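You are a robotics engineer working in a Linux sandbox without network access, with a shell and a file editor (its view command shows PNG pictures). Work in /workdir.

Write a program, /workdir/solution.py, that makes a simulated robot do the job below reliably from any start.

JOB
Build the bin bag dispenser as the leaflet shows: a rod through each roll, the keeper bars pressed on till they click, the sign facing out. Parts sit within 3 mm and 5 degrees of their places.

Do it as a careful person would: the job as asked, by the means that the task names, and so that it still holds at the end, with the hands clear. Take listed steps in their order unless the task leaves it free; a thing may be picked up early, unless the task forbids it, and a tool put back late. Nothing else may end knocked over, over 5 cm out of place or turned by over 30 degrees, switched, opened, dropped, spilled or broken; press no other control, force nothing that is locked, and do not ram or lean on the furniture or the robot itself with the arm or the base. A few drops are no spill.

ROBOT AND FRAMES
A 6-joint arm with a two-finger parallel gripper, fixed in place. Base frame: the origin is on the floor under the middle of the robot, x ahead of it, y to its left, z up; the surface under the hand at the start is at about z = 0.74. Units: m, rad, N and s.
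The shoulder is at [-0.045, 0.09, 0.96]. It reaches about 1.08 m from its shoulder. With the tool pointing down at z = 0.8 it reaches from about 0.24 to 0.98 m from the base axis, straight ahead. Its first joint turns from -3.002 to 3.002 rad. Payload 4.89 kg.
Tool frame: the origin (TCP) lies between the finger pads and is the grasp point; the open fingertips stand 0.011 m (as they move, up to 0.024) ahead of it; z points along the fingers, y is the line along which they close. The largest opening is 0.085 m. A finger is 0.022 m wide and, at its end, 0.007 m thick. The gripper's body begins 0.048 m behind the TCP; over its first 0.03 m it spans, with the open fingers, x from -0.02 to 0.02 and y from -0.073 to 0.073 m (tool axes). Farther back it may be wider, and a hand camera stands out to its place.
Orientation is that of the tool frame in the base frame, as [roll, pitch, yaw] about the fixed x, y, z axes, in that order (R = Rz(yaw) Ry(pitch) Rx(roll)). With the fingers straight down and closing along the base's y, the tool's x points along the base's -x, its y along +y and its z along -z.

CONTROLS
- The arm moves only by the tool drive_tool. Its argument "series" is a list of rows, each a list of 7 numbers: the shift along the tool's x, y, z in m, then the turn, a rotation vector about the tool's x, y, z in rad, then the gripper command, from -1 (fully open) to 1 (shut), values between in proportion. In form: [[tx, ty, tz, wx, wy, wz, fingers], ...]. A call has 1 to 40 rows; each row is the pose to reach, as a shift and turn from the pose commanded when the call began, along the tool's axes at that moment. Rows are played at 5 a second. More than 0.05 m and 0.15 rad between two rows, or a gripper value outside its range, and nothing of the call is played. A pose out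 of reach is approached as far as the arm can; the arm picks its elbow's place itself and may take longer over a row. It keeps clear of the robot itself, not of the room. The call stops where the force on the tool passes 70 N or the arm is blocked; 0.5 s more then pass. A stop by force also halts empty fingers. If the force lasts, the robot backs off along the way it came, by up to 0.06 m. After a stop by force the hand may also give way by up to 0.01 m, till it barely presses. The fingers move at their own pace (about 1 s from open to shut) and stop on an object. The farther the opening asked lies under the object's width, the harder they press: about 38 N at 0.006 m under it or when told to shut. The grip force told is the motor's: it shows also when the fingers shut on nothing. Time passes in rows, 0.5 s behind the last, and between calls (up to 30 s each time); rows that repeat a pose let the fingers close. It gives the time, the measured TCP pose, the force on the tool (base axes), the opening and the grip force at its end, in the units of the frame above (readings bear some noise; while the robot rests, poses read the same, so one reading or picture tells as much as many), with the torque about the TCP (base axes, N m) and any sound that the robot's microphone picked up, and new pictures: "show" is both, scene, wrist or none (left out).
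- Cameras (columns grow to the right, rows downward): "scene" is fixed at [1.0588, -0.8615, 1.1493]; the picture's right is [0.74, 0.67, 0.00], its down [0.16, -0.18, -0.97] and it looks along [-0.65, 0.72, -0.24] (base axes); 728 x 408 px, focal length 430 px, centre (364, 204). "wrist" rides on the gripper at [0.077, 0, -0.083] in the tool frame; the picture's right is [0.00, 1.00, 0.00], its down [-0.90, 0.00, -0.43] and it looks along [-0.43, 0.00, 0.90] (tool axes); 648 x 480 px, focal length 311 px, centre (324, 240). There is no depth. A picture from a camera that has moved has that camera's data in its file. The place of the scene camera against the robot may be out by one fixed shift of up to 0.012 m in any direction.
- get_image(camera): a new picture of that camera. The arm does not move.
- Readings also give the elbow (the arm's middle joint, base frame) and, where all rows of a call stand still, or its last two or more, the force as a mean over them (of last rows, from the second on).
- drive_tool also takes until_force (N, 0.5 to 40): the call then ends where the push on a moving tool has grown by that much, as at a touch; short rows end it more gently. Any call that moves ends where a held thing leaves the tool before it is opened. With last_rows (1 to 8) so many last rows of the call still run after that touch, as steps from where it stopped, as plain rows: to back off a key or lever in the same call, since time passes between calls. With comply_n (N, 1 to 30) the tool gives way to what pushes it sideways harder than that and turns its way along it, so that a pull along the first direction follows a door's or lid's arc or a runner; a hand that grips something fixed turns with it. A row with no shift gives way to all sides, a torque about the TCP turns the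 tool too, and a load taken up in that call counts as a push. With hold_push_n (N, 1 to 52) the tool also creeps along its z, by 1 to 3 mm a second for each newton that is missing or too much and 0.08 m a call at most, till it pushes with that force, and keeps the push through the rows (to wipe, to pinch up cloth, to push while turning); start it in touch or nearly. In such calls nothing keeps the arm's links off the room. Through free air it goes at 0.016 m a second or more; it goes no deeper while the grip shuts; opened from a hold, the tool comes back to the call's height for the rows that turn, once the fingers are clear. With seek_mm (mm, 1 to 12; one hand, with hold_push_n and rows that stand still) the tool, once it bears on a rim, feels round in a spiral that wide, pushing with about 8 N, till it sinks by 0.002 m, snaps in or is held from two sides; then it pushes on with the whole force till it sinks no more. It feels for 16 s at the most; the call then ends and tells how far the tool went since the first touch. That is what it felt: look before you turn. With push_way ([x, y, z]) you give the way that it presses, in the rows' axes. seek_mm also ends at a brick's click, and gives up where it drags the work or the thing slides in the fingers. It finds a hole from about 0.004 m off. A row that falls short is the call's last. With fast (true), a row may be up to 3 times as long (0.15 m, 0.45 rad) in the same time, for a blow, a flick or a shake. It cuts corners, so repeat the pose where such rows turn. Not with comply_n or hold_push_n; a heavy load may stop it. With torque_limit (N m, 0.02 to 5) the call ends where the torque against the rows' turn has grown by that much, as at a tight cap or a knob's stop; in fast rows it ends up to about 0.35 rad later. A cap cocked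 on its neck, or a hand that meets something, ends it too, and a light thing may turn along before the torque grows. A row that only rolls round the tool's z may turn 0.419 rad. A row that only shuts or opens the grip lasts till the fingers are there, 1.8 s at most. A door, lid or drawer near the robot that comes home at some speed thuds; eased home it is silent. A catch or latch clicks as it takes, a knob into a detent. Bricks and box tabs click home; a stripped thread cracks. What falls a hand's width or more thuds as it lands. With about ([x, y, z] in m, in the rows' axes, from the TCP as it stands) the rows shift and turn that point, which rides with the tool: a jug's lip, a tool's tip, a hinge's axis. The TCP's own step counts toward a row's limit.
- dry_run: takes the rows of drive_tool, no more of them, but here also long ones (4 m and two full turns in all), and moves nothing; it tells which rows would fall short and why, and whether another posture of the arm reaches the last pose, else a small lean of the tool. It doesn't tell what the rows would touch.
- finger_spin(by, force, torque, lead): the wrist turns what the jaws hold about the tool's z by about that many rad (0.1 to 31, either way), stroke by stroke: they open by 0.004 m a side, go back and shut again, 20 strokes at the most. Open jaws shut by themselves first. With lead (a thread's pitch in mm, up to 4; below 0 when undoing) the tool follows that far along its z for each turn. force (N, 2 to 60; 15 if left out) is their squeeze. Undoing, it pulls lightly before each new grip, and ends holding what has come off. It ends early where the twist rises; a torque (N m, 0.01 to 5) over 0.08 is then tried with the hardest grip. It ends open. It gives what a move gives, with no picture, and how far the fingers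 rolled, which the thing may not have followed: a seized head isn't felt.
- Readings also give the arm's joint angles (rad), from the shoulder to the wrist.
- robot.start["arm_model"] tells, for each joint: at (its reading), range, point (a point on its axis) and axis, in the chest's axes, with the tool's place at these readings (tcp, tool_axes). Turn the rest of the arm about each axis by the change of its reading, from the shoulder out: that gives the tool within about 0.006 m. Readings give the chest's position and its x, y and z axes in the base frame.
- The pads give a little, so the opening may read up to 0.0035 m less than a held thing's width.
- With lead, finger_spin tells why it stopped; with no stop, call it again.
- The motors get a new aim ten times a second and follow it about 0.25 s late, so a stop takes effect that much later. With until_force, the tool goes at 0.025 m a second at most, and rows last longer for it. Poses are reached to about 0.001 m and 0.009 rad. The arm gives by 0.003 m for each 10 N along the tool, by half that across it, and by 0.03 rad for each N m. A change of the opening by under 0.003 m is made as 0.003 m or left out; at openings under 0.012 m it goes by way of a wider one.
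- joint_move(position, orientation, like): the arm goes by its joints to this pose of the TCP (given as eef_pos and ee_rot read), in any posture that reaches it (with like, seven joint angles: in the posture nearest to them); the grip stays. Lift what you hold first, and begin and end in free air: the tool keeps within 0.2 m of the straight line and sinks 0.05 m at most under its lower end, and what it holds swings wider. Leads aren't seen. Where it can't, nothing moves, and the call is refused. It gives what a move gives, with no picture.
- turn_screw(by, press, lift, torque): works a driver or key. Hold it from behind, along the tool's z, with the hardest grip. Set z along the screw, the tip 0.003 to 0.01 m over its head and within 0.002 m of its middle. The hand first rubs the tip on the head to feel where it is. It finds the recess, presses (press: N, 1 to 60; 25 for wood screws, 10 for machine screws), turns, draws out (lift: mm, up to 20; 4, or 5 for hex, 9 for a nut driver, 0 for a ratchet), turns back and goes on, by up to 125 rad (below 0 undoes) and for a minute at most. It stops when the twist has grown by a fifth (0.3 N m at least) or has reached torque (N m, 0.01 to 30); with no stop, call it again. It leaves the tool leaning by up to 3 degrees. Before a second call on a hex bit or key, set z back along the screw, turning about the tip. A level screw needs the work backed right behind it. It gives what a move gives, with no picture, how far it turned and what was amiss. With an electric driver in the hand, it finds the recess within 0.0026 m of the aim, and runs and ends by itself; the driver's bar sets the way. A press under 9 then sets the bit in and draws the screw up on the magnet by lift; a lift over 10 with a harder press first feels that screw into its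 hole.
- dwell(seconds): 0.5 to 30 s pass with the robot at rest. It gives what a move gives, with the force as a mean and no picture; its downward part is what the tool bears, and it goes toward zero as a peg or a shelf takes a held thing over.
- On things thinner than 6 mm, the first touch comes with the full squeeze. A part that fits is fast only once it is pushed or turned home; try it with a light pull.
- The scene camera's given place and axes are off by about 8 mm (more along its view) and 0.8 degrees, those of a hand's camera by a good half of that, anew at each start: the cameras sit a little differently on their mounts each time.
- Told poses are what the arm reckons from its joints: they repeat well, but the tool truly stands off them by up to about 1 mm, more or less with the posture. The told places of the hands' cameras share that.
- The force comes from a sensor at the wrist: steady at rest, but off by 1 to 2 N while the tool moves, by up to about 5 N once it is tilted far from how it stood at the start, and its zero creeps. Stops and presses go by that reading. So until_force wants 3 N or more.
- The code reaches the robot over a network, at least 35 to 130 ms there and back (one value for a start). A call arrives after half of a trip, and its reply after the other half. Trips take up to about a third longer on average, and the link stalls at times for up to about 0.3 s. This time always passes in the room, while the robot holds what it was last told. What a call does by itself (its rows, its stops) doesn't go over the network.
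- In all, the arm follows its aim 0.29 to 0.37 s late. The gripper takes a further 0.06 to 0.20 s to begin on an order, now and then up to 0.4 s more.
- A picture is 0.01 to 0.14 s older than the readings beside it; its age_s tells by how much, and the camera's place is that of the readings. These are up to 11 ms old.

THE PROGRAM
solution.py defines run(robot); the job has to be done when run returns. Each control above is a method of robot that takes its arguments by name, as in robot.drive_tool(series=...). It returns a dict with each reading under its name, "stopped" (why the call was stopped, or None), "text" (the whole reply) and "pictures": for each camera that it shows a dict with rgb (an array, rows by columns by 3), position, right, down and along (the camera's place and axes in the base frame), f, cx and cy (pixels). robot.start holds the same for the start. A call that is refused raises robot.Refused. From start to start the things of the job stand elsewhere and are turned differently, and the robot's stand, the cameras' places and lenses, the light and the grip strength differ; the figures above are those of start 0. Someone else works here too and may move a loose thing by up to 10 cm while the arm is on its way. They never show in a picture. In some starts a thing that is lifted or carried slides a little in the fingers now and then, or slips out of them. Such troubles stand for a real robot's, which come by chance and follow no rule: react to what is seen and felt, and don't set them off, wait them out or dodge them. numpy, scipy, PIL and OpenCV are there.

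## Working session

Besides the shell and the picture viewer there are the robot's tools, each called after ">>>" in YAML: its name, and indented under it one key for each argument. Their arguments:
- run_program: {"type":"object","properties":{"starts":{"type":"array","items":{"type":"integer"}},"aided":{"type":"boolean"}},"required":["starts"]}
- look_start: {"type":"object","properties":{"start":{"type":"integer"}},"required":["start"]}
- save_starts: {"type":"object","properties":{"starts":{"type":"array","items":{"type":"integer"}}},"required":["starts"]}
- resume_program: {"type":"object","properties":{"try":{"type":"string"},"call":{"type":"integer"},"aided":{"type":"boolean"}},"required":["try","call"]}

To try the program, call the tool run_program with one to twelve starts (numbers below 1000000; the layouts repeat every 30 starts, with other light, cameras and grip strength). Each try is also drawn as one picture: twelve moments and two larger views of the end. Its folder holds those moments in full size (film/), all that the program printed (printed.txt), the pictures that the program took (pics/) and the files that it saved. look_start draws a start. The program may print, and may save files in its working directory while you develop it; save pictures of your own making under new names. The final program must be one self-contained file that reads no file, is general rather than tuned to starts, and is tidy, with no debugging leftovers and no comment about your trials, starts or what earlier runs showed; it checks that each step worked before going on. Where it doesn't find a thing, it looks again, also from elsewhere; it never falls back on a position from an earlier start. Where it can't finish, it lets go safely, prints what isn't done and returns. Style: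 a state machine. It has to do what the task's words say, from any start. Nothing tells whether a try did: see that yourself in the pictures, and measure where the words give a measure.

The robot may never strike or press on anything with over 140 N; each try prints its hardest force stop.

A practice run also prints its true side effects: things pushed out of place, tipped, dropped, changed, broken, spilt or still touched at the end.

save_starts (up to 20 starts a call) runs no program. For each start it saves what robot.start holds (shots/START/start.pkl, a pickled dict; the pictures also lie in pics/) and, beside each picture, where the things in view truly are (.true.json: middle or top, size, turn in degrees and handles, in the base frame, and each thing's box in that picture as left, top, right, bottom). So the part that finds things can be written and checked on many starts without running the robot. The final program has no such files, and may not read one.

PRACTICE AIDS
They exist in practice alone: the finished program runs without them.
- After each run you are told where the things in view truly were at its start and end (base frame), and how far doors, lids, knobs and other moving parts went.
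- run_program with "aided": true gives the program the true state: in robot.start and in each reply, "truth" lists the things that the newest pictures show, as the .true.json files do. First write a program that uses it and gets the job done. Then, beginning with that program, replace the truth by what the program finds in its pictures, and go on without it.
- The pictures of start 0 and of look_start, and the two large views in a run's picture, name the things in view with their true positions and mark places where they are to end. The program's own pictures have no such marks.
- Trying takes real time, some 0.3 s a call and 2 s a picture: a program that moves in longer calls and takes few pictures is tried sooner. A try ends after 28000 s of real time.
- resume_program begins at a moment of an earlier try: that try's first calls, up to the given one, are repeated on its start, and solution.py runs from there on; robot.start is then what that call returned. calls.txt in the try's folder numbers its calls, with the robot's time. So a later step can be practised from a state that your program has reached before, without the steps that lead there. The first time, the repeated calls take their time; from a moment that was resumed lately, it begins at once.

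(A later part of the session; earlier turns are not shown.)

```bash
cd /workdir && cat src/f_pilot.py src/e_bench.py
```

```text
# ---------------------------------------------------------------- getting about

def straddle(frame, along, depth, width, way, lean=0.0, tilt=0.0):
    """A tool pose across a long part, the fingertips `depth` past a point of the frame's y axis.

    The hand faces along `way` times that axis, leans along it and tilts about it.
    """
    R = frame.R @ turn((0, tilt, 0)) @ hand_axes(way * math.pi / 2, lean)
    return Pose(frame @ (0, along, 0) + R[:, 2] * (depth - tips_ahead(width)), R)


def raised(pose, height):
    """The pose drawn back upwards, in the plane between the fingers."""
    closing = pose.R[:, 1]
    return pose.moved(height * unit(UP - closing * closing[2]))


def cheapest(options, trouble):
    """Of (cost, choice) pairs, the least sum of cost and trouble, with its choice."""
    best = math.inf, None
    for cost, choice in sorted(options, key=lambda option: option[0]):
        if cost >= best[0]:
            break
        best = min(best, (cost + trouble(choice), choice), key=lambda option: option[0])
    return best


class Pilot:
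    """Chooses and drives ways for the hand that keep it, and what it holds, clear of the known things."""

    CRUISE = 0.185       # on long ways nothing hangs lower than this over the table

    def __init__(self, robot, bench):
        self.arm, self.bench, self.kinematics = Arm(robot), bench, Kinematics(robot.start)
        self.camera = Camera(self.arm.picture(), self.arm.pose)
        self.mishaps = []
        self.track()

    def track(self, pose=None):
        """Puts the model of the hand where the hand is, or at a pose that is being weighed."""
        self.bench.hand.pose = pose or self.arm.pose

    def look(self):
        view = View(self.arm.picture(), self.arm.opening, self.camera)
        self.arm.pose = view.told @ self.camera.mount.inv()
        self.track()
        return view

    def room(self, pose, opening, limit, ignore=(), floor=0.0):
        """The clearance of the arm, the hand and its load at this pose, as far as it is under `limit`."""
        hand, radius = self.bench.hand, self.kinematics.LINK_RADIUS
        hand.shape = hand_shape(round(opening * 1000))
        self.track(pose)
        scene = [p for p in self.bench.scene if p not in ignore]
        moving, links = [hand] + [p for p in scene if p.goes_with(hand)], self.kinematics.links(pose)
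        corners = np.vstack([p.pose @ p.shape.corners for p in moving])
        lowest = min(links[:, 2].min() - radius, corners[:, 2].min())
        farthest = max(self.bench.inwards(links).max() + radius, self.bench.inwards(corners).max())
        room = min(limit, lowest - self.bench.table.pose.p[2] - floor, TABLE_DEPTH - farthest)
        for thing in scene:
            if room > -0.002 and thing not in moving:
                give = ROLL_SAG if thing.round and thing.carrier is self.bench.base else 0.0     # a hung roll swings
                room = min(room, thing.shape.gap(thing.pose.inv() @ links, room + radius) - radius,
                           *(p.gap(thing, room) + give for p in moving))
        self.track()
        return room

    def trouble(self, poses, opening, ignore=()):
        """How awkward these poses are: 0 where they are roomy and easy to reach, infinite where they cannot be."""
        spare = min(self.kinematics.spare(pose) for pose in poses)
        room = 0.008
        for pose in poses:
            if spare < 0 or (room := self.room(pose, opening, room, ignore)) < -0.001:
                return math.inf
        return 2 * max(0.0, 1 - spare / 0.025) + 5 * (1 - room / 0.008) ** 2 + 4 * self.warnings(poses)

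    def warnings(self, poses):
        """How often the hand has met something unforeseen on its way to poses like these."""
        return sum(any(np.less(distances(pose, mishap), (0.04, 0.2)).all() for pose in poses) for mishap in self.mishaps)

    def route(self, goal, opening):
        """Poses along the first clear way to the goal: the direct one if it is near, else up, across and down."""
        here, kin = self.arm.aim, self.kinematics
        spare = min(0.0, kin.spare(here), kin.spare(goal)) - 0.004
        rises = [None] * int(distances(here, goal)[0] < 0.2) + [0.2, 0.24, 0.29, 0.35, 0.42]
        for margin, shortcut, rise in product((0.01, 0.002), (0.0, 0.05), rises):
            tight = [min(margin, self.room(pose, opening, 0.02) - 0.002) for pose in (here, goal)]
            if rise is None:
                legs = [(kin.sweep(here, goal), min(tight), 0.0)]
            else:
                tops = [max(p.p[2], TABLE_Z + rise) for p in (here, goal)]
                up, down = ([kin.drawn_in(p.at_height(z)) for z in (min(p.p[2] + 0.05, top), top)]
                            for p, top in zip((here, goal), tops))
                legs = [(straight(here, up[0]), tight[0], 0.0), (straight(*up), tight[0], 0.0),
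                        (kin.sweep(up[1], down[1], shortcut), margin + 0.002, self.CRUISE - 0.012),
                        (straight(down[1], down[0]), tight[1], 0.0), (straight(down[0], goal), tight[1], 0.0)]
            if all(kin.spare(pose) > spare and self.room(pose, opening, need, floor=floor) >= need - 1e-9
                   for way, need, floor in legs for pose in steps(way, 0.02)):
                return [pose for way, _, _ in legs if sum(distances(way(0), way(1))) > 1e-4 for pose in steps(way)]
        return None

    def travel(self, goal, opening=None):
        """Goes to a pose in free air, changing the opening of an empty hand on the way."""
        if opening is not None:
            self.arm.asked = opening
        route = self.route(goal, max(self.arm.opening, self.arm.asked))
        if route is None:
            raise Setback("there is no clear way for the hand")
        if not self.arm.follow(route or [goal]):
            self.mishaps.append(goal)
            raise Setback("the arm was held up on its way")
        self.track()

    def aimed_at(self, point, distance, heading, lean):
        """The tool pose that shows the point in the part of the picture that the fingers leave free."""
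        R = hand_axes(heading, lean)
        eye = point - distance * R @ self.camera.mount.R @ unit((0, -0.3, 1))
        return Pose(eye - R @ self.camera.mount.p, R)

    def ring(self, point, distance):
        """Up to four poses that show a point from different sides."""
        def clear(pose):
            return self.kinematics.spare(pose) > 0.005 and self.room(pose, Arm.FULL_OPENING, 0.03) > 0.025

        poses = []
        for swing in (-1.5, 0.0, 1.5, math.pi):
            slants = ((heading_of(point) + swing, 0.35), (heading_of(point) + swing + math.pi, -0.65),
                      (heading_of(point) + swing, 0.1), (heading_of(point) + swing + math.pi, -0.4))
            choices = (self.kinematics.drawn_in(self.aimed_at(point, distance, *slant)) for slant in slants)
            poses.append(next(filter(clear, choices), None))
        return [pose for pose in poses if pose]

    def viewpoints(self, part, distance, heading, side=None):
        """Poses from which the part can be seen, the best first.

        `heading` is the way to face if possible, and `side` a direction from the part in which the eye should be.
        """
        opening = self.arm.opening if self.load else Arm.FULL_OPENING
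        clear, ranked = self.camera.beside_hand(opening), []
        points = part.pose @ part.shape.probes[::max(1, len(part.shape.probes) // 60)]
        slants = [(1, lean) for lean in (-0.75, -0.15, 0.05, 0.25, 0.45)]
        if side is not None:
            slants += product((1, 0.75), (-1.0, -0.55, 0.7))
        for swing, (share, lean) in product(np.radians(np.arange(-180, 180, 30)), slants):
            pose = self.aimed_at(part.centre, share * distance, heading + swing, lean)
            eye = pose @ self.camera.mount @ self.camera.error
            if self.kinematics.spare(pose) < 0.01 or self.room(pose, opening, 0.03) < 0.025:
                continue
            lengths = np.linalg.norm(points - eye.p, axis=1)
            self.track(pose)
            hidden = cast([p for p in self.bench.scene if not p.goes_with(part)], eye.p,
                          (points - eye.p) / lengths[:, None])[0] < lengths - 0.02
            self.track()
            seen = View.sample(clear, self.camera.project(eye.inv() @ points)[0][None])[0] * ~hidden
            merit = 4 * seen.mean() - 0.4 * abs(swing) - abs(lean + 0.1) + share - 4 * self.warnings([pose])
            if self.load:
                merit -= 3 * self.bench.over_edge(pose @ self.load.local @ self.load.shape.middle)
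            if side is not None:
                merit += 10 * min(0.5, unit(eye.p - part.centre) @ side)
            ranked.append((merit, heading + swing, pose))
        chosen = []
        for _, facing, pose in sorted(ranked, key=lambda entry: -entry[0]):
            if all(abs(wrap(facing - other)) > 1.0 for other, _ in chosen):
                chosen.append((facing, pose))
        return [pose for _, pose in chosen]

    def tour(self, poses):
        """Goes to each of the poses to which there is a way, an empty hand wide open, and yields there."""
        for pose in poses:
            if self.route(pose, self.arm.opening if self.load else Arm.FULL_OPENING) is not None:
                self.travel(pose, None if self.load else Arm.FULL_OPENING)
                yield pose

    @property
    def load(self):
        return next((part for part in self.bench.parts if part.carrier is self.bench.hand), None)

    @property
    def heading(self):
        return heading_of(-self.arm.pose.R[:, 0])


# ---------------------------------------------------------------- the things on the table

ON_TABLE = (0.01, 0.01, 0, 0, 0, 0.1)
IN_SLOT = (0.0003, 0.006, 0, 0, 0.03, 0.003)
SUNK = (0, 0.002, 0.004, 0.04, 0.02, 0)
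IN_CRADLE = (0.001, 0.008, 0, 0, 0, 0.01)
IN_REST = (0, 0.008, 0, 0, 0, 0)
CROSSWISE = (0.002, 0, 0.002, 0.02, 0, 0.02)
ASTRAY = (0.004, 0.004, 0.004, 0.05, 0.05, 0.05)
IN_HAND = (0.004, 0.0004, 0.004, 0.004, 0.04, 0.004)
EDGE_ON = (0.0004, 0, 0, 0, 0, 0.004)

STANDING = Pose((0, 0, ROLL_HALF), turn((-math.pi / 2, 0, 0)))


class Bench:
    """What is known of the things on the table."""

    def __init__(self):
        self.table = Part("table", None, local=flat(0, 0, TABLE_Z))
        self.front = None                                   # a pose on the table's front edge, x pointing inwards
        self.astray = Part("heap", None, self.table)       # carries the parts that lie or lean anyhow
        self.hand = Part("hand", None)
        self.base = Part("base", base_shape(), self.table)
        self.rack = Part("plate rack", rack_shape(), self.table)
        self.rest = Part("rod rest", rest_shape(), self.table)
        self.leaflet = Part("leaflet", leaflet_shape(), self.table)
        self.plates = [Part("side plate", plate_shape(), self.rack, flat(x, 0, RACK_FLOOR), 0.006)
                       for x in (-RACK_PITCH, 0)]
        self.sign = Part("sign", sign_shape(), self.rack, flat(RACK_PITCH, 0, RACK_FLOOR), 0.004)
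        self.rods = [Part("rod", rod_shape(), self.rest, flat(x, 0, REST_ROD_Z), 2 * ROD_R)
                     for x in (-REST_PITCH, 0, REST_PITCH)]
        self.rolls = [Part(f"{name} roll", roll_shape(paint), self.table, STANDING, 2 * ROLL_R)
                      for name, paint in (("blue", BLUE), ("green", GREEN), ("black", BLACK))]
        self.keepers = [Part("keeper bar", keeper_shape(), self.table, width=0.016) for _ in range(2)]
        self.parts = [self.base, self.rack, self.rest, self.leaflet, *self.rolls, *self.keepers,
                      *self.plates, self.sign, *self.rods]
        self.done = set()                                   # the parts that are in their places
        for part in self.parts:
            part.lost = part.carrier is self.table

    @property
    def scene(self):
        return [part for part in self.parts if part.known]

    def inwards(self, points):
        """How far the points are behind the table's front edge; till that is found, in the table's middle."""
        return (self.front.inv() @ points)[..., 0] if self.front else np.full(np.shape(points)[:-1], TABLE_DEPTH / 2)

    def over_edge(self, point):
        """How likely, from 0 to 1, a thing that falls from this point is to end on the floor."""
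        return float(np.clip(1 - self.inwards(point) / 0.1, 0, 1))

    def group(self, part):
        """The part and all that it carries."""
        return [part] + [p for p in self.parts if p is not part and p.goes_with(part) and not p.lost]

    def root(self, part):
        """The thing on the table, or in the hand, that carries the part."""
        return part if part.carrier in (self.table, self.astray, self.hand) else self.root(part.carrier)

    def freedom(self, part):
        if part.carrier is self.hand:
            return Freedom(part, EDGE_ON) if part is self.sign else Freedom(part, IN_HAND, self.hand.pose)
        if part.carrier in (self.table, self.astray):
            return Freedom(part, ON_TABLE if part.carrier is self.table else ASTRAY, Pose(part.centre))
        if part.round:
            return Freedom(part, IN_REST if part in self.rods else IN_CRADLE, upright(part.pose))
        return Freedom(part, np.maximum(IN_SLOT, SUNK) if part.tumbled else IN_SLOT, Pose(part.centre, part.pose.R))

    def refine(self, views, part, reaches=NARROW):
        """Fits the part together with what carries it and the loose parts on that."""
        loose = [p for p in self.group(self.root(part)) if not p.threaded and p not in self.done]
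        fit(views, self.scene, [self.freedom(p) for p in loose], reaches)

    def confirm(self, views, part):
        """Tells whether the views show the part about where it is thought to be, and if so takes its place from them."""
        if part in self.rods:
            fit(views, self.scene, [Freedom(part, CROSSWISE)])
            return max(evidence(views, self.scene, part).sides, Hunt(views, self.scene, part).merit_of([part.pose])[0]) > 0.35
        group = self.group(self.root(part))
        before = [p.local for p in group]
        for reaches in (NARROW, WIDE):
            self.refine(views, part, reaches)
            if self.borne_out(views, part):
                return True
            for p, local in zip(group, before):
                p.local = local
        return False

    def confirm_held(self, view, part):
        """The same for the held part, which may have slid and swung between the pads.

        The sign is seen edge on, and so only how it lies between them. Little may show of a part that has tumbled.
        """
        def refined():
            self.refine([view], part, FINE)
            seen = evidence([view], self.scene, part)
            sound = seen.colour > 0.5 and (seen.sides if part is self.sign else seen.ends) > 0.3
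            sound = sound or part.tumbled and seen.colour > 0.3 and max(seen.sides, seen.ends) > 0.4
            return sound * (seen.sides + seen.ends), part.local

        before = part.local
        merit, local = refined()
        shifts = np.array(list(product(np.arange(-12, 12.1, 0.5), (-0.4, 0, 0.4), np.arange(-6, 12.1)))) / 1000
        turns = np.outer(np.arange(-12, 13) * 0.015, EYE[1])
        for swing in (0, 0.25, -0.25) if part is not self.sign else ():
            if merit < (1.4 if swing else 1.7):
                part.local = Pose(0.015 * UP, turn((0, swing, 0))) @ before.moved(-0.015 * UP)
                for scale in (1, 0.25):
                    align(view, self.scene, part, self.hand.pose, shifts * scale, turns * scale)
                if (other := refined())[0] > 1.1 * merit:
                    merit, local = other
        part.local = local if merit else before
        return merit > 0

    def confirm_as_one(self, view, thing):
        """The same for a thing on the table and all on it, taken as one piece."""
        before = thing.local
        for reaches in (NARROW, WIDE):
            fit([view], self.scene, [Freedom(thing, ON_TABLE, Pose(thing.centre))], reaches)
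            seen = evidence([view], self.scene, *self.group(thing), slack=2.0)
            if seen.sides > 0.5 and seen.ends > 0.3:
                return True
            thing.local = before
        return False

    def borne_out(self, views, part):
        """Tells whether the views bear out the part, by itself or, as they may hide it, with the things on it."""
        def sound(*parts):
            seen = evidence(views, self.scene, *parts)
            return seen.sides > 0.45 and seen.ends > 0.3 and seen.colour > 0.5

        return sound(part) or sound(*(p for p in self.group(part) if not p.threaded))

    def gone(self, view):
        """The things on the table that the view shows not to be where they were."""
        scene = self.scene
        colours = {p: view.colours(p, scene) for p in scene if p.carrier in (self.table, self.astray) and p is not self.leaflet}
        return [part for part, values in colours.items() if len(values) > 60 and np.mean(values) < 0.2]

    def lose(self, part):
        """Notes that a part has to be looked for."""
        if part.carrier is self.hand:
            part.put_on(self.astray, part.pose.moved(UP * (TABLE_Z + 0.03 - part.centre[2])))
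            part.tumbled = True
        else:
            part.berths = [(part.carrier, part.local)]
        for rod in self.rods:
            rod.tumbled |= rod.carrier is part
        part.lost = True

    def calibrate(self, views, reaches, fingers=None):
        freedoms = [self.freedom(part) for part in self.scene]
        fit(views, self.scene, [Freedom(self.table, (0, 0, 0.0005, 0, 0, 0))] + freedoms, reaches, True, fingers)

    def merit(self, views, scene, parts, slack=1.3):
        return np.mean([np.prod(evidence(views, scene, p, slack=max(slack, 3.0 * (p in self.rods)))) ** (1 / 3) for p in parts])

    def find(self, views, part, centre, reach, slack=1.3):
        """Searches the views for a thing on the table; tells whether they show it."""
        def has_room():
            return all(part.gap(other, 0.0) >= -0.006 for other in others)

        group, start = self.group(part), part.pose
        others = [p for p in self.scene if p not in group]
        round_about = abs(start.R[2, 1]) > 0.9
        yaws = [0.0] if round_about else np.radians(np.arange(0, 360, 4))
        best = None, 0.0
        for rank, motion in enumerate(search(views, group, centre, reach, yaws, 16)):
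            if rank >= 2 and best[1] > 0.72:
                break
            for way in BOTH_WAYS[:1 + (part is self.base)]:       # the base looks much the same from both ends
                part.pose = turned_round(motion @ start, way)
                if has_room():
                    fit(views, others + group, [self.freedom(part)], WIDE)
                    if has_room() and (merit := self.merit(views, others + group, group, slack)) > best[1]:
                        best = part.pose, merit
        for view in views:
            view.maps.clear()
        part.lost = best[1] < 0.55
        part.pose = start if part.lost else best[0]
        return not part.lost

    def find_again(self, views, part, centre, reach):
        """The same for a lost part, which may be back in a berth or lie anyhow."""
        scene = self.scene
        hunt, best = Hunt(views, scene, part), (0.5, None, part.carrier, part.local)
        for in_berth in self.guesses(hunt, centre, reach):
            merit = hunt.merit_of([part.pose], 0.3 if part.threaded else 0.7)[0]
            if part not in self.rods:
                merit = 0.75 * self.merit(views, scene + [part], [part]) + 0.25 * merit
            if in_berth or all(part.gap(other, 0.0) > -0.003 for other in scene if other is not part.carrier):
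                best = max(best, (merit + 0.06 * in_berth, in_berth, part.carrier, part.local), key=lambda entry: entry[0])
            part.lost = True
        _, in_berth, part.carrier, part.local = best
        part.lost, part.tumbled = in_berth is None, part.tumbled or not in_berth
        for rod in self.group(part)[1:] if part in self.rolls and in_berth is False else ():
            self.lose(rod)
            self.find_again(views, rod, centre, reach)
            rod.lost = False        # a rod that shows nowhere else is still in its roll
        return not part.lost

    def guesses(self, hunt, centre, reach):
        """Puts the hunted part in each of its likely places in turn, and yields whether that is a berth."""
        part, views, scene = hunt.part, hunt.views, self.scene + [hunt.part]
        for carrier, local in [berth for berth in part.berths if berth[0] is not self.table] + [part.home]:
            part.carrier, part.local = carrier, local
            if not carrier.known or carrier is self.table and not self.find(views, part, centre, reach):
                continue
            if carrier.shape:
                poses = [part.pose @ Pose((0, shift, 0)) for shift in np.arange(-0.12, 0.12, 0.002)]
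                part.pose = poses[hunt.merit_of(poses, 0.3).argmax()]
            if part not in self.rods:
                fit(views, scene, [self.freedom(part)], WIDE)
            yield True
        for pose, half_turn in product(hunt.poses(centre, reach, 5), (0, math.pi)[:1 + (part in self.plates)]):
            part.put_on(self.astray, upright(pose) if part.round else pose)
            part.pose = part.flipped(0, half_turn, 0)
            if part not in self.rods:
                fit(views, scene, [Freedom(part, np.multiply(ASTRAY, 3), Pose(part.centre))], WIDE)
            for roll in self.rolls if part in self.rods else ():
                if roll.known and part.gap(roll, 0.0) < -0.005 and abs(part.pose.R[:, 1] @ roll.pose.R[:, 1]) > 0.93:
                    part.put_on(roll)
            yield False
```

```bash
cd /workdir && cat src/a_geom.py src/d_arm.py && sed -n 1,140p src/b_shapes.py
```

```text
import math
from collections import Counter, namedtuple
from enum import Enum
from functools import cached_property, lru_cache
from itertools import islice, product

import cv2
import numpy as np
from scipy.ndimage import distance_transform_edt
from scipy.spatial.transform import Rotation

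UP = np.array([0.0, 0.0, 1.0])
EYE = np.eye(3)
BOTH_WAYS = (1, -1)


# ---------------------------------------------------------------- geometry

def vec(*values):
    return np.array(values, float)


def unit(v):
    return np.asarray(v, float) / np.linalg.norm(v)


def level(heading):
    return vec(math.cos(heading), math.sin(heading), 0.0)


def heading_of(v):
    return math.atan2(v[1], v[0])


def wrap(angle):
    return (angle + math.pi) % (2 * math.pi) - math.pi


def turn(rotvec):
    return cv2.Rodrigues(np.asarray(rotvec, float))[0]


def rotvec_of(R):
    return Rotation.from_matrix(R).as_rotvec()


class Pose:
    """A rigid transform; `a @ b` chains two of them (keeping the axes square) or maps points."""

    def __init__(self, p=(0, 0, 0), R=EYE):
        self.p, self.R = np.array(p, float), np.array(R, float)

    def __matmul__(self, other):
        if isinstance(other, Pose):
            R = self.R @ other.R
            return Pose(self.p + self.R @ other.p, R @ (1.5 * EYE - 0.5 * R.T @ R))
        return np.asarray(other, float) @ self.R.T + self.p

    def inv(self):
        return Pose(-self.R.T @ self.p, self.R.T)

    def moved(self, shift):
        return Pose(self.p + shift, self.R)

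    def at_height(self, z):
        return Pose((self.p[0], self.p[1], z), self.R)

    @property
    def yaw(self):
        return heading_of(self.R[:, 0])


def flat(x, y, z, yaw=0.0):
    return Pose((x, y, z), turn(UP * yaw))


def turned_round(pose, way):
    return pose @ flat(0, 0, 0, 0 if way > 0 else math.pi)


def tilted(pose, tilt):
    return pose @ Pose(R=turn((0, tilt, 0)))


def upright(pose, up=UP):
    """The pose turned about its y axis till its z axis is as near to `up` as can be."""
    y = pose.R[:, 1]
    x = unit(np.cross(y, up))
    return Pose(pose.p, np.column_stack([x, y, np.cross(x, y)]))


def hand_axes(heading, lean=0.0):
    """Tool axes with the fingers down, leaning towards `heading`, the camera behind them."""
    ahead = level(heading)
    z = ahead * math.sin(lean) - UP * math.cos(lean)
    x = -ahead * math.cos(lean) - UP * math.sin(lean)
    return np.column_stack([x, np.cross(z, x), z])


FINGER_HALF = 0.0114     # half the width of a finger, near its tip


def tips_ahead(opening):
    """How far the fingertips stand ahead of the TCP at this opening."""
    return math.sqrt(0.0575 ** 2 - (opening / 2 - 0.0057) ** 2) - 0.033



# ---------------------------------------------------------------- the arm

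class Setback(Exception):
    """A step did not work as it should."""


class Kinematics:
    """The arm in its elbow-up posture: what it reaches, and where its links are then."""

    UPPER, FORE, SIDE, WRIST, TOOL = 0.425, 0.392, 0.134, 0.1, 0.242
    LINK_RADIUS = 0.06
    MAST = (-0.17, -0.16)
    ROLL_LIMIT = 2.99

    def __init__(self, start):
        self.origin = vec(*start["chest position"]) + (0.06, 0.0, 0.0)

    def solve(self, pose):
        """Returns the last joint's angle, the reach to spare and the joints from the elbow on."""
        z = pose.R[:, 2]
        wrist = pose.p - self.TOOL * z - self.origin
        swing = heading_of(wrist) - math.asin(min(1.0, self.SIDE / max(math.hypot(*wrist[:2]), 1e-6)))
        out, side = level(swing), level(swing + math.pi / 2)
        link = unit(np.cross(z, side))
        roll = math.atan2(np.cross(-link, pose.R[:, 0]) @ z, -link @ pose.R[:, 0])
        fore_end = wrist - self.WRIST * link - self.SIDE * side
        reach = np.linalg.norm(fore_end)
        lift = math.atan2(fore_end[2], fore_end @ out) + math.acos(
            min(1.0, (reach ** 2 + self.UPPER ** 2 - self.FORE ** 2) / (2 * reach * self.UPPER)))
        elbow = self.UPPER * (out * math.cos(lift) + UP * math.sin(lift))
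        camera = pose.p + 0.08 * pose.R[:, 0] - 0.1 * z
        spare = min(self.UPPER + self.FORE - 0.006 - reach, reach - 0.17, fore_end @ out - 0.08,
                    0.85 - abs(z @ side), (self.ROLL_LIMIT - abs(roll)) / 8,
                    *(math.dist(point[:2], self.MAST) - 0.13 for point in (elbow, elbow + self.SIDE * side)),
                    *(math.dist(point[:2], self.origin[:2]) - 0.23 for point in (pose.p, camera)))
        joints = [elbow, fore_end, wrist - self.WRIST * link, wrist, wrist + 0.06 * z]
        return roll, spare, np.array(joints) + self.origin

    def spare(self, pose):
        return self.solve(pose)[1]

    def links(self, pose):
        joints = self.solve(pose)[2]
        return np.linspace(joints[:-1], joints[1:], 9).reshape(-1, 3)

    def with_roll(self, p, z, roll):
        """The pose at `p` that points along `z` with the last joint at `roll`."""
        x = unit(np.cross(level(heading_of(p) + math.pi / 2), z) + 1e-9)
        pose = Pose(p, np.column_stack([x, np.cross(z, x), z]))
        return pose @ Pose(R=turn(UP * (roll - self.solve(pose)[0])))

    def drawn_in(self, pose):
        """The pose shifted level, towards the middle of the arm's range, till the arm reaches it with ease."""
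        wrist = pose.p - self.TOOL * pose.R[:, 2] - self.origin
        way = level(heading_of(wrist)) * np.sign(0.5 - math.hypot(*wrist[:2]))
        roll = np.clip(self.solve(pose)[0], 0.06 - self.ROLL_LIMIT, self.ROLL_LIMIT - 0.06)
        for distance in np.arange(0, 0.3, 0.01):
            drawn = self.with_roll(pose.p + way * distance, pose.R[:, 2], roll) if distance else pose
            if self.spare(drawn) > 0.006:
                return drawn
        return pose

    def sweep(self, a, b, shortcut=0.0):
        """A way from a to b that swings round the arm's foot and turns the last joint within its range.

        Halfway, it is nearer to the foot by `shortcut`.
        """
        def polar(pose):
            wrist = pose.p - self.TOOL * pose.R[:, 2] - self.origin
            azimuth = heading_of(wrist)
            return np.r_[azimuth, math.hypot(*wrist[:2]), pose.p[2], self.solve(pose)[0],
                         turn(-UP * azimuth) @ pose.R[:, 2]]

        first, last = polar(a), polar(b)

        def way(s):
            azimuth, radius, height, roll, *z = first + s * (last - first)
            z = turn(UP * azimuth) @ unit(z)
            wrist = self.origin + level(azimuth) * (radius - shortcut * math.sin(math.pi * s))
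            return self.with_roll(np.r_[(wrist + self.TOOL * z)[:2], height], z, roll)

        return way


def straight(a, b):
    swing = rotvec_of(a.R.T @ b.R)
    return lambda s: Pose(a.p + s * (b.p - a.p), a.R @ turn(s * swing))


def distances(a, b):
    return np.linalg.norm(b.p - a.p), np.linalg.norm(rotvec_of(a.R.T @ b.R))


def steps(way, length=0.04):
    """Poses along a way, after its start, near enough to each other to be rows."""
    count = 1
    while True:
        poses = [way(k / count) for k in range(count + 1)]
        excess = (np.array([distances(a, b) for a, b in zip(poses, poses[1:])]) / (length, 0.14)).max()
        if excess <= 1 or count > 200:
            return poses[1:]
        count = math.ceil(count * min(excess, 8))


class Arm:
    """Drives the tool through poses given in the base frame; `aim` is the pose that was last commanded."""

    FULL_OPENING = 0.085

    def __init__(self, robot):
        self.robot, self.sounds = robot, []
        self.read(robot.start)
        self.aim, self.asked = self.pose, self.opening

    def read(self, reading):
        self.reading = reading
        self.pose = Pose(reading["eef_pos"], Rotation.from_euler("xyz", reading["ee_rot"]).as_matrix())
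        if reading.get("heard"):
            self.sounds.append(str(reading["heard"]))

    @property
    def opening(self):
        return self.reading["opening"]

    @property
    def force(self):
        return vec(*self.reading["ft_force"])

    def picture(self):
        return (self.reading.get("pictures") or {}).get("wrist") or \
            self.robot.get_image(camera="wrist")["pictures"]["wrist"]

    def play(self, poses, **options):
        """One call; tells whether all of its rows were played."""
        fingers = float(np.clip(1 - 2 * self.asked / self.FULL_OPENING, -1, 1))
        rows = [[*q.p.tolist(), *rotvec_of(q.R).tolist(), fingers] for q in (self.aim.inv() @ p for p in poses)]
        held = self.opening if self.asked == 0 and self.reading["gripper_force"] > 10 else 0.0
        try:
            self.read(self.robot.drive_tool(series=rows, **options))
        except self.robot.Refused as refusal:
            raise Setback(f"a move was refused ({refusal})") from refusal
        arrived = not self.reading["stopped"] and not any(key.startswith("out of reach") for key in self.reading)
        if arrived:
            self.aim = straight(poses[-1], self.pose)(0.25 if np.linalg.norm(self.force) < 3 else 0.0)
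        else:
            line = [straight(a, b)(s) for a, b in zip([self.aim] + poses, poses) for s in np.linspace(0, 1, 21)]
            self.aim = min(line, key=lambda pose: np.dot(distances(pose, self.pose), (1, 0.05)))
            if distances(self.aim, self.pose)[0] > 0.005:
                self.aim = self.pose
        if held > 0.002 and self.opening < 0.4 * held:
            raise Setback("the part has slipped out of the fingers")
        return arrived

    def grip(self, opening):
        self.asked = opening
        self.play([self.aim])

    def follow(self, poses, rest=2, **options):
        poses = [row for a, b in zip([self.aim] + poses, poses) for row in steps(straight(a, b), 0.045)] + poses[-1:] * rest
        return all(self.play(poses[first:first + 40], **options) for first in range(0, len(poses), 40))

    def move(self, goal, length=0.02, **options):
        if not self.follow(steps(straight(self.aim, goal), length), **options):
            raise Setback("the arm was held up on its way")

    def feel(self, goal, force, length=0.004):
        """Goes slowly towards the pose; tells whether it got there without meeting that force."""
        return self.follow(steps(straight(self.aim, goal), length), rest=0, until_force=force)

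# ---------------------------------------------------------------- what the parts look like

NOTHING, PALE, SLATE, WOOD, ORANGE, STEEL, WHITE, BLUE, GREEN, BLACK, BORE, BOARD, PRINT = range(13)

# Typical colour of each paint, with the table's grey at 1.
COLOURS = np.array([[1.0, 1.0, 1.0], [1.0, 1.0, 1.0], [0.42, 0.48, 0.55], [0.80, 0.55, 0.28],
                    [1.30, 0.62, 0.28], [1.05, 1.05, 1.05], [1.35, 1.35, 1.30], [0.20, 0.50, 1.00],
                    [0.32, 0.78, 0.30], [0.16, 0.16, 0.17], [0.15, 0.09, 0.05], [1.45, 1.45, 1.42],
                    [1.0, 1.0, 1.0]])

# The bands (from, to, softness) of lightness, redness and blueness in which each paint shows.
GREY = (-0.12, 0.14, 0.08), (-0.22, 0.15, 0.1)
BANDS = {PALE: ((0.6, 9, 0.15), *GREY),
         WHITE: ((0.7, 9, 0.2), *GREY),
         BOARD: ((1.12, 9, 0.2), *GREY),
         STEEL: ((-1, 9, 0.1), *GREY),
         SLATE: ((0.04, 0.78, 0.1), (-0.4, 0.03, 0.08), (-0.05, 0.38, 0.08)),
         WOOD: ((0.08, 1.3, 0.05), (0.17, 0.6, 0.08), (-1.2, -0.22, 0.1)),
         ORANGE: ((0.25, 9, 0.1), (0.52, 9, 0.14), (-9, -0.2, 0.1)),
         BLUE: ((-1, 9, 0.1), (-9, -0.2, 0.1), (0.32, 9, 0.12)),
         GREEN: ((-1, 9, 0.1), (-9, -0.25, 0.1), (-9, -0.2, 0.1)),
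         BLACK: ((-1, 0.5, 0.15), (-0.15, 0.18, 0.1), (-0.2, 0.2, 0.1)),
         BORE: ((-1, 0.45, 0.15), (-0.1, 9, 0.1))}
PLAIN_SLATE = (0.04, 1.1, 0.1), (-0.25, -0.035, 0.03), (0.0, 0.2, 0.04)

# How far the edges of each paint are told by tint alone, and not by lightness.
BY_TINT = np.array([{WOOD: 0.6, ORANGE: 0.95}.get(paint, 0.3) for paint in range(len(COLOURS))])

TABLE_Z = 0.74
TABLE_DEPTH = 0.595      # from its front edge to the wall
FLOOR = 0.008            # thickness of the base
CHANNEL_X = 0.095        # the side plates stand this far from the base's middle
CHANNEL_TOP = 0.024
SIGN_SLOT_Y = -0.124
SIGN_SLOT_TOP = 0.018
PLATE_H = 0.066
NOTCH_PITCH = 0.072
NOTCH_FLOOR = 0.042
SIGN_H, SIGN_HALF = 0.036, 0.075
KEEPER_H = 0.0165
KEEPER_SKIRT = 0.008     # how far a keeper bar sinks over its plate
ROD_R, ROD_HALF = 0.006, 0.118
ROLL_R, ROLL_HALF, BORE_R = 0.0256, 0.082, 0.0105
RACK_FLOOR, RACK_PITCH, RIB_TOP = 0.006, 0.045, 0.020
CRADLE_Z = 0.0418        # height of the axis of a roll that lies between two ribs of the rack
REST_PITCH, REST_ROD_Z = 0.040, 0.020
ROD_Z = FLOOR + NOTCH_FLOOR + ROD_R
ROLL_SAG = BORE_R - ROD_R


class Solid:
    """A convex outline (anticlockwise, in the two axes after `axis`) drawn out along `axis`, and scaled at its ends."""

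    def __init__(self, outline, axis, lo, hi, paint, scales=(1, 1)):
        low, high = (np.roll(np.column_stack([np.full(len(outline), float(end)), np.multiply(outline, scale)]), axis, 1)
                     for end, scale in zip((lo, hi), scales))
        normals, along = np.cross(np.roll(low, -1, axis=0) - low, high - low), EYE[axis]
        normals /= np.linalg.norm(normals, axis=1, keepdims=True)
        self.paint = paint
        self.corners = np.vstack([low, high])
        self.normals = np.vstack([normals, along, -along])
        self.offsets = np.r_[(normals * low).sum(1), hi, -lo]
        self.edges = []
        for i, normal in enumerate(normals):
            j = (i + 1) % len(normals)
            self.edges += [(low[i], low[j], normal, -along), (high[i], high[j], normal, along),
                           (low[i], high[i], normals[i - 1], normal)]

    def entry(self, origin, rays):
        """Distance along each ray at which it enters (infinite where it misses), and the normal there."""
        rate = rays @ self.normals.T
        rate[np.abs(rate) < 1e-12] = 1e-12
        t = (self.offsets - origin @ self.normals.T) / rate
        entries = np.where(rate < 0, t, -np.inf)
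        enter, leave = entries.max(1), np.where(rate > 0, t, np.inf).min(1)
        return np.where((enter < leave) & (enter > 0), enter, np.inf), self.normals[entries.argmax(1)]

    def gap(self, points):
        return (points @ self.normals.T - self.offsets).max(1)


def box(x, y, z, paint):
    (x0, x1), (y0, y1) = sorted(x), sorted(y)
    return Solid([(x0, y0), (x1, y0), (x1, y1), (x0, y1)], 2, *z, paint)


def barrel(radius, lo, hi, paint, sides, axis=1, scales=(1, 1)):
    angles = 2 * np.pi * (np.arange(sides) + 0.5) / sides
    return Solid(radius * np.column_stack([np.cos(angles), np.sin(angles)]), axis, lo, hi, paint, scales)


def chamfered(radius, half, length, end_radius, paint, sides):
    scale = end_radius / radius
    return [barrel(radius, *span(half - length), paint, sides),
            barrel(radius, -half, length - half, paint, sides, scales=(scale, 1)),
            barrel(radius, half - length, half, paint, sides, scales=(1, scale))]


def span(half, middle=0.0):
    return middle - half, middle + half


class Shape:
    """Solids, with sample points along their edges. Long parts lie along their y axis."""

    def __init__(self, solids):
        self.solids = solids
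        self.corners = np.vstack([s.corners for s in solids])
        self.lo, self.hi = self.corners.min(0), self.corners.max(0)
        self.middle, self.half = (self.lo + self.hi) / 2, (self.hi - self.lo) / 2
        self.radius = np.linalg.norm(self.corners - self.middle, axis=1).max()
        rows = []
        for solid in solids:
            for a, b, face1, face2 in solid.edges:
                length = np.linalg.norm(b - a)
                if length < 0.0017:
                    continue
                count = 1 if length < 0.0035 else max(3, int(length / (0.003 if length < 0.04 else 0.006)))
                trim = min(0.0012 / length, 0.3)
                for s in trim + (1 - 2 * trim) * (np.arange(count) + 0.5) / count:
                    rows.append(np.r_[a + s * (b - a), (b - a) / length, face1, face2, solid.paint])
        rows = np.array(rows)
        self.points, self.tangents, self.face1, self.face2 = (rows[:, i:i + 3] for i in (0, 3, 6, 9))
        self.paints = rows[:, 12].astype(int)
        self.probes = np.vstack([self.corners, self.points, [s.corners.mean(0) for s in solids]])

    def gap(self, points, limit):
        """How near the points come to this shape, as far as that is under `limit`."""
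        points = points[((points > self.lo - limit) & (points < self.hi + limit)).all(1)]
        return min(limit, *(s.gap(points).min() for s in self.solids)) if len(points) else limit


def base_shape():
    solids = [box(span(0.112), span(0.124, -0.010), (0, FLOOR), PALE),
              box(span(0.0795), span(0.0063, SIGN_SLOT_Y), (FLOOR, SIGN_SLOT_TOP), SLATE)]
    solids += [box(span(0.0083, x), span(0.1094), (FLOOR, CHANNEL_TOP), SLATE) for x in span(CHANNEL_X)]
    return Shape(solids)
```

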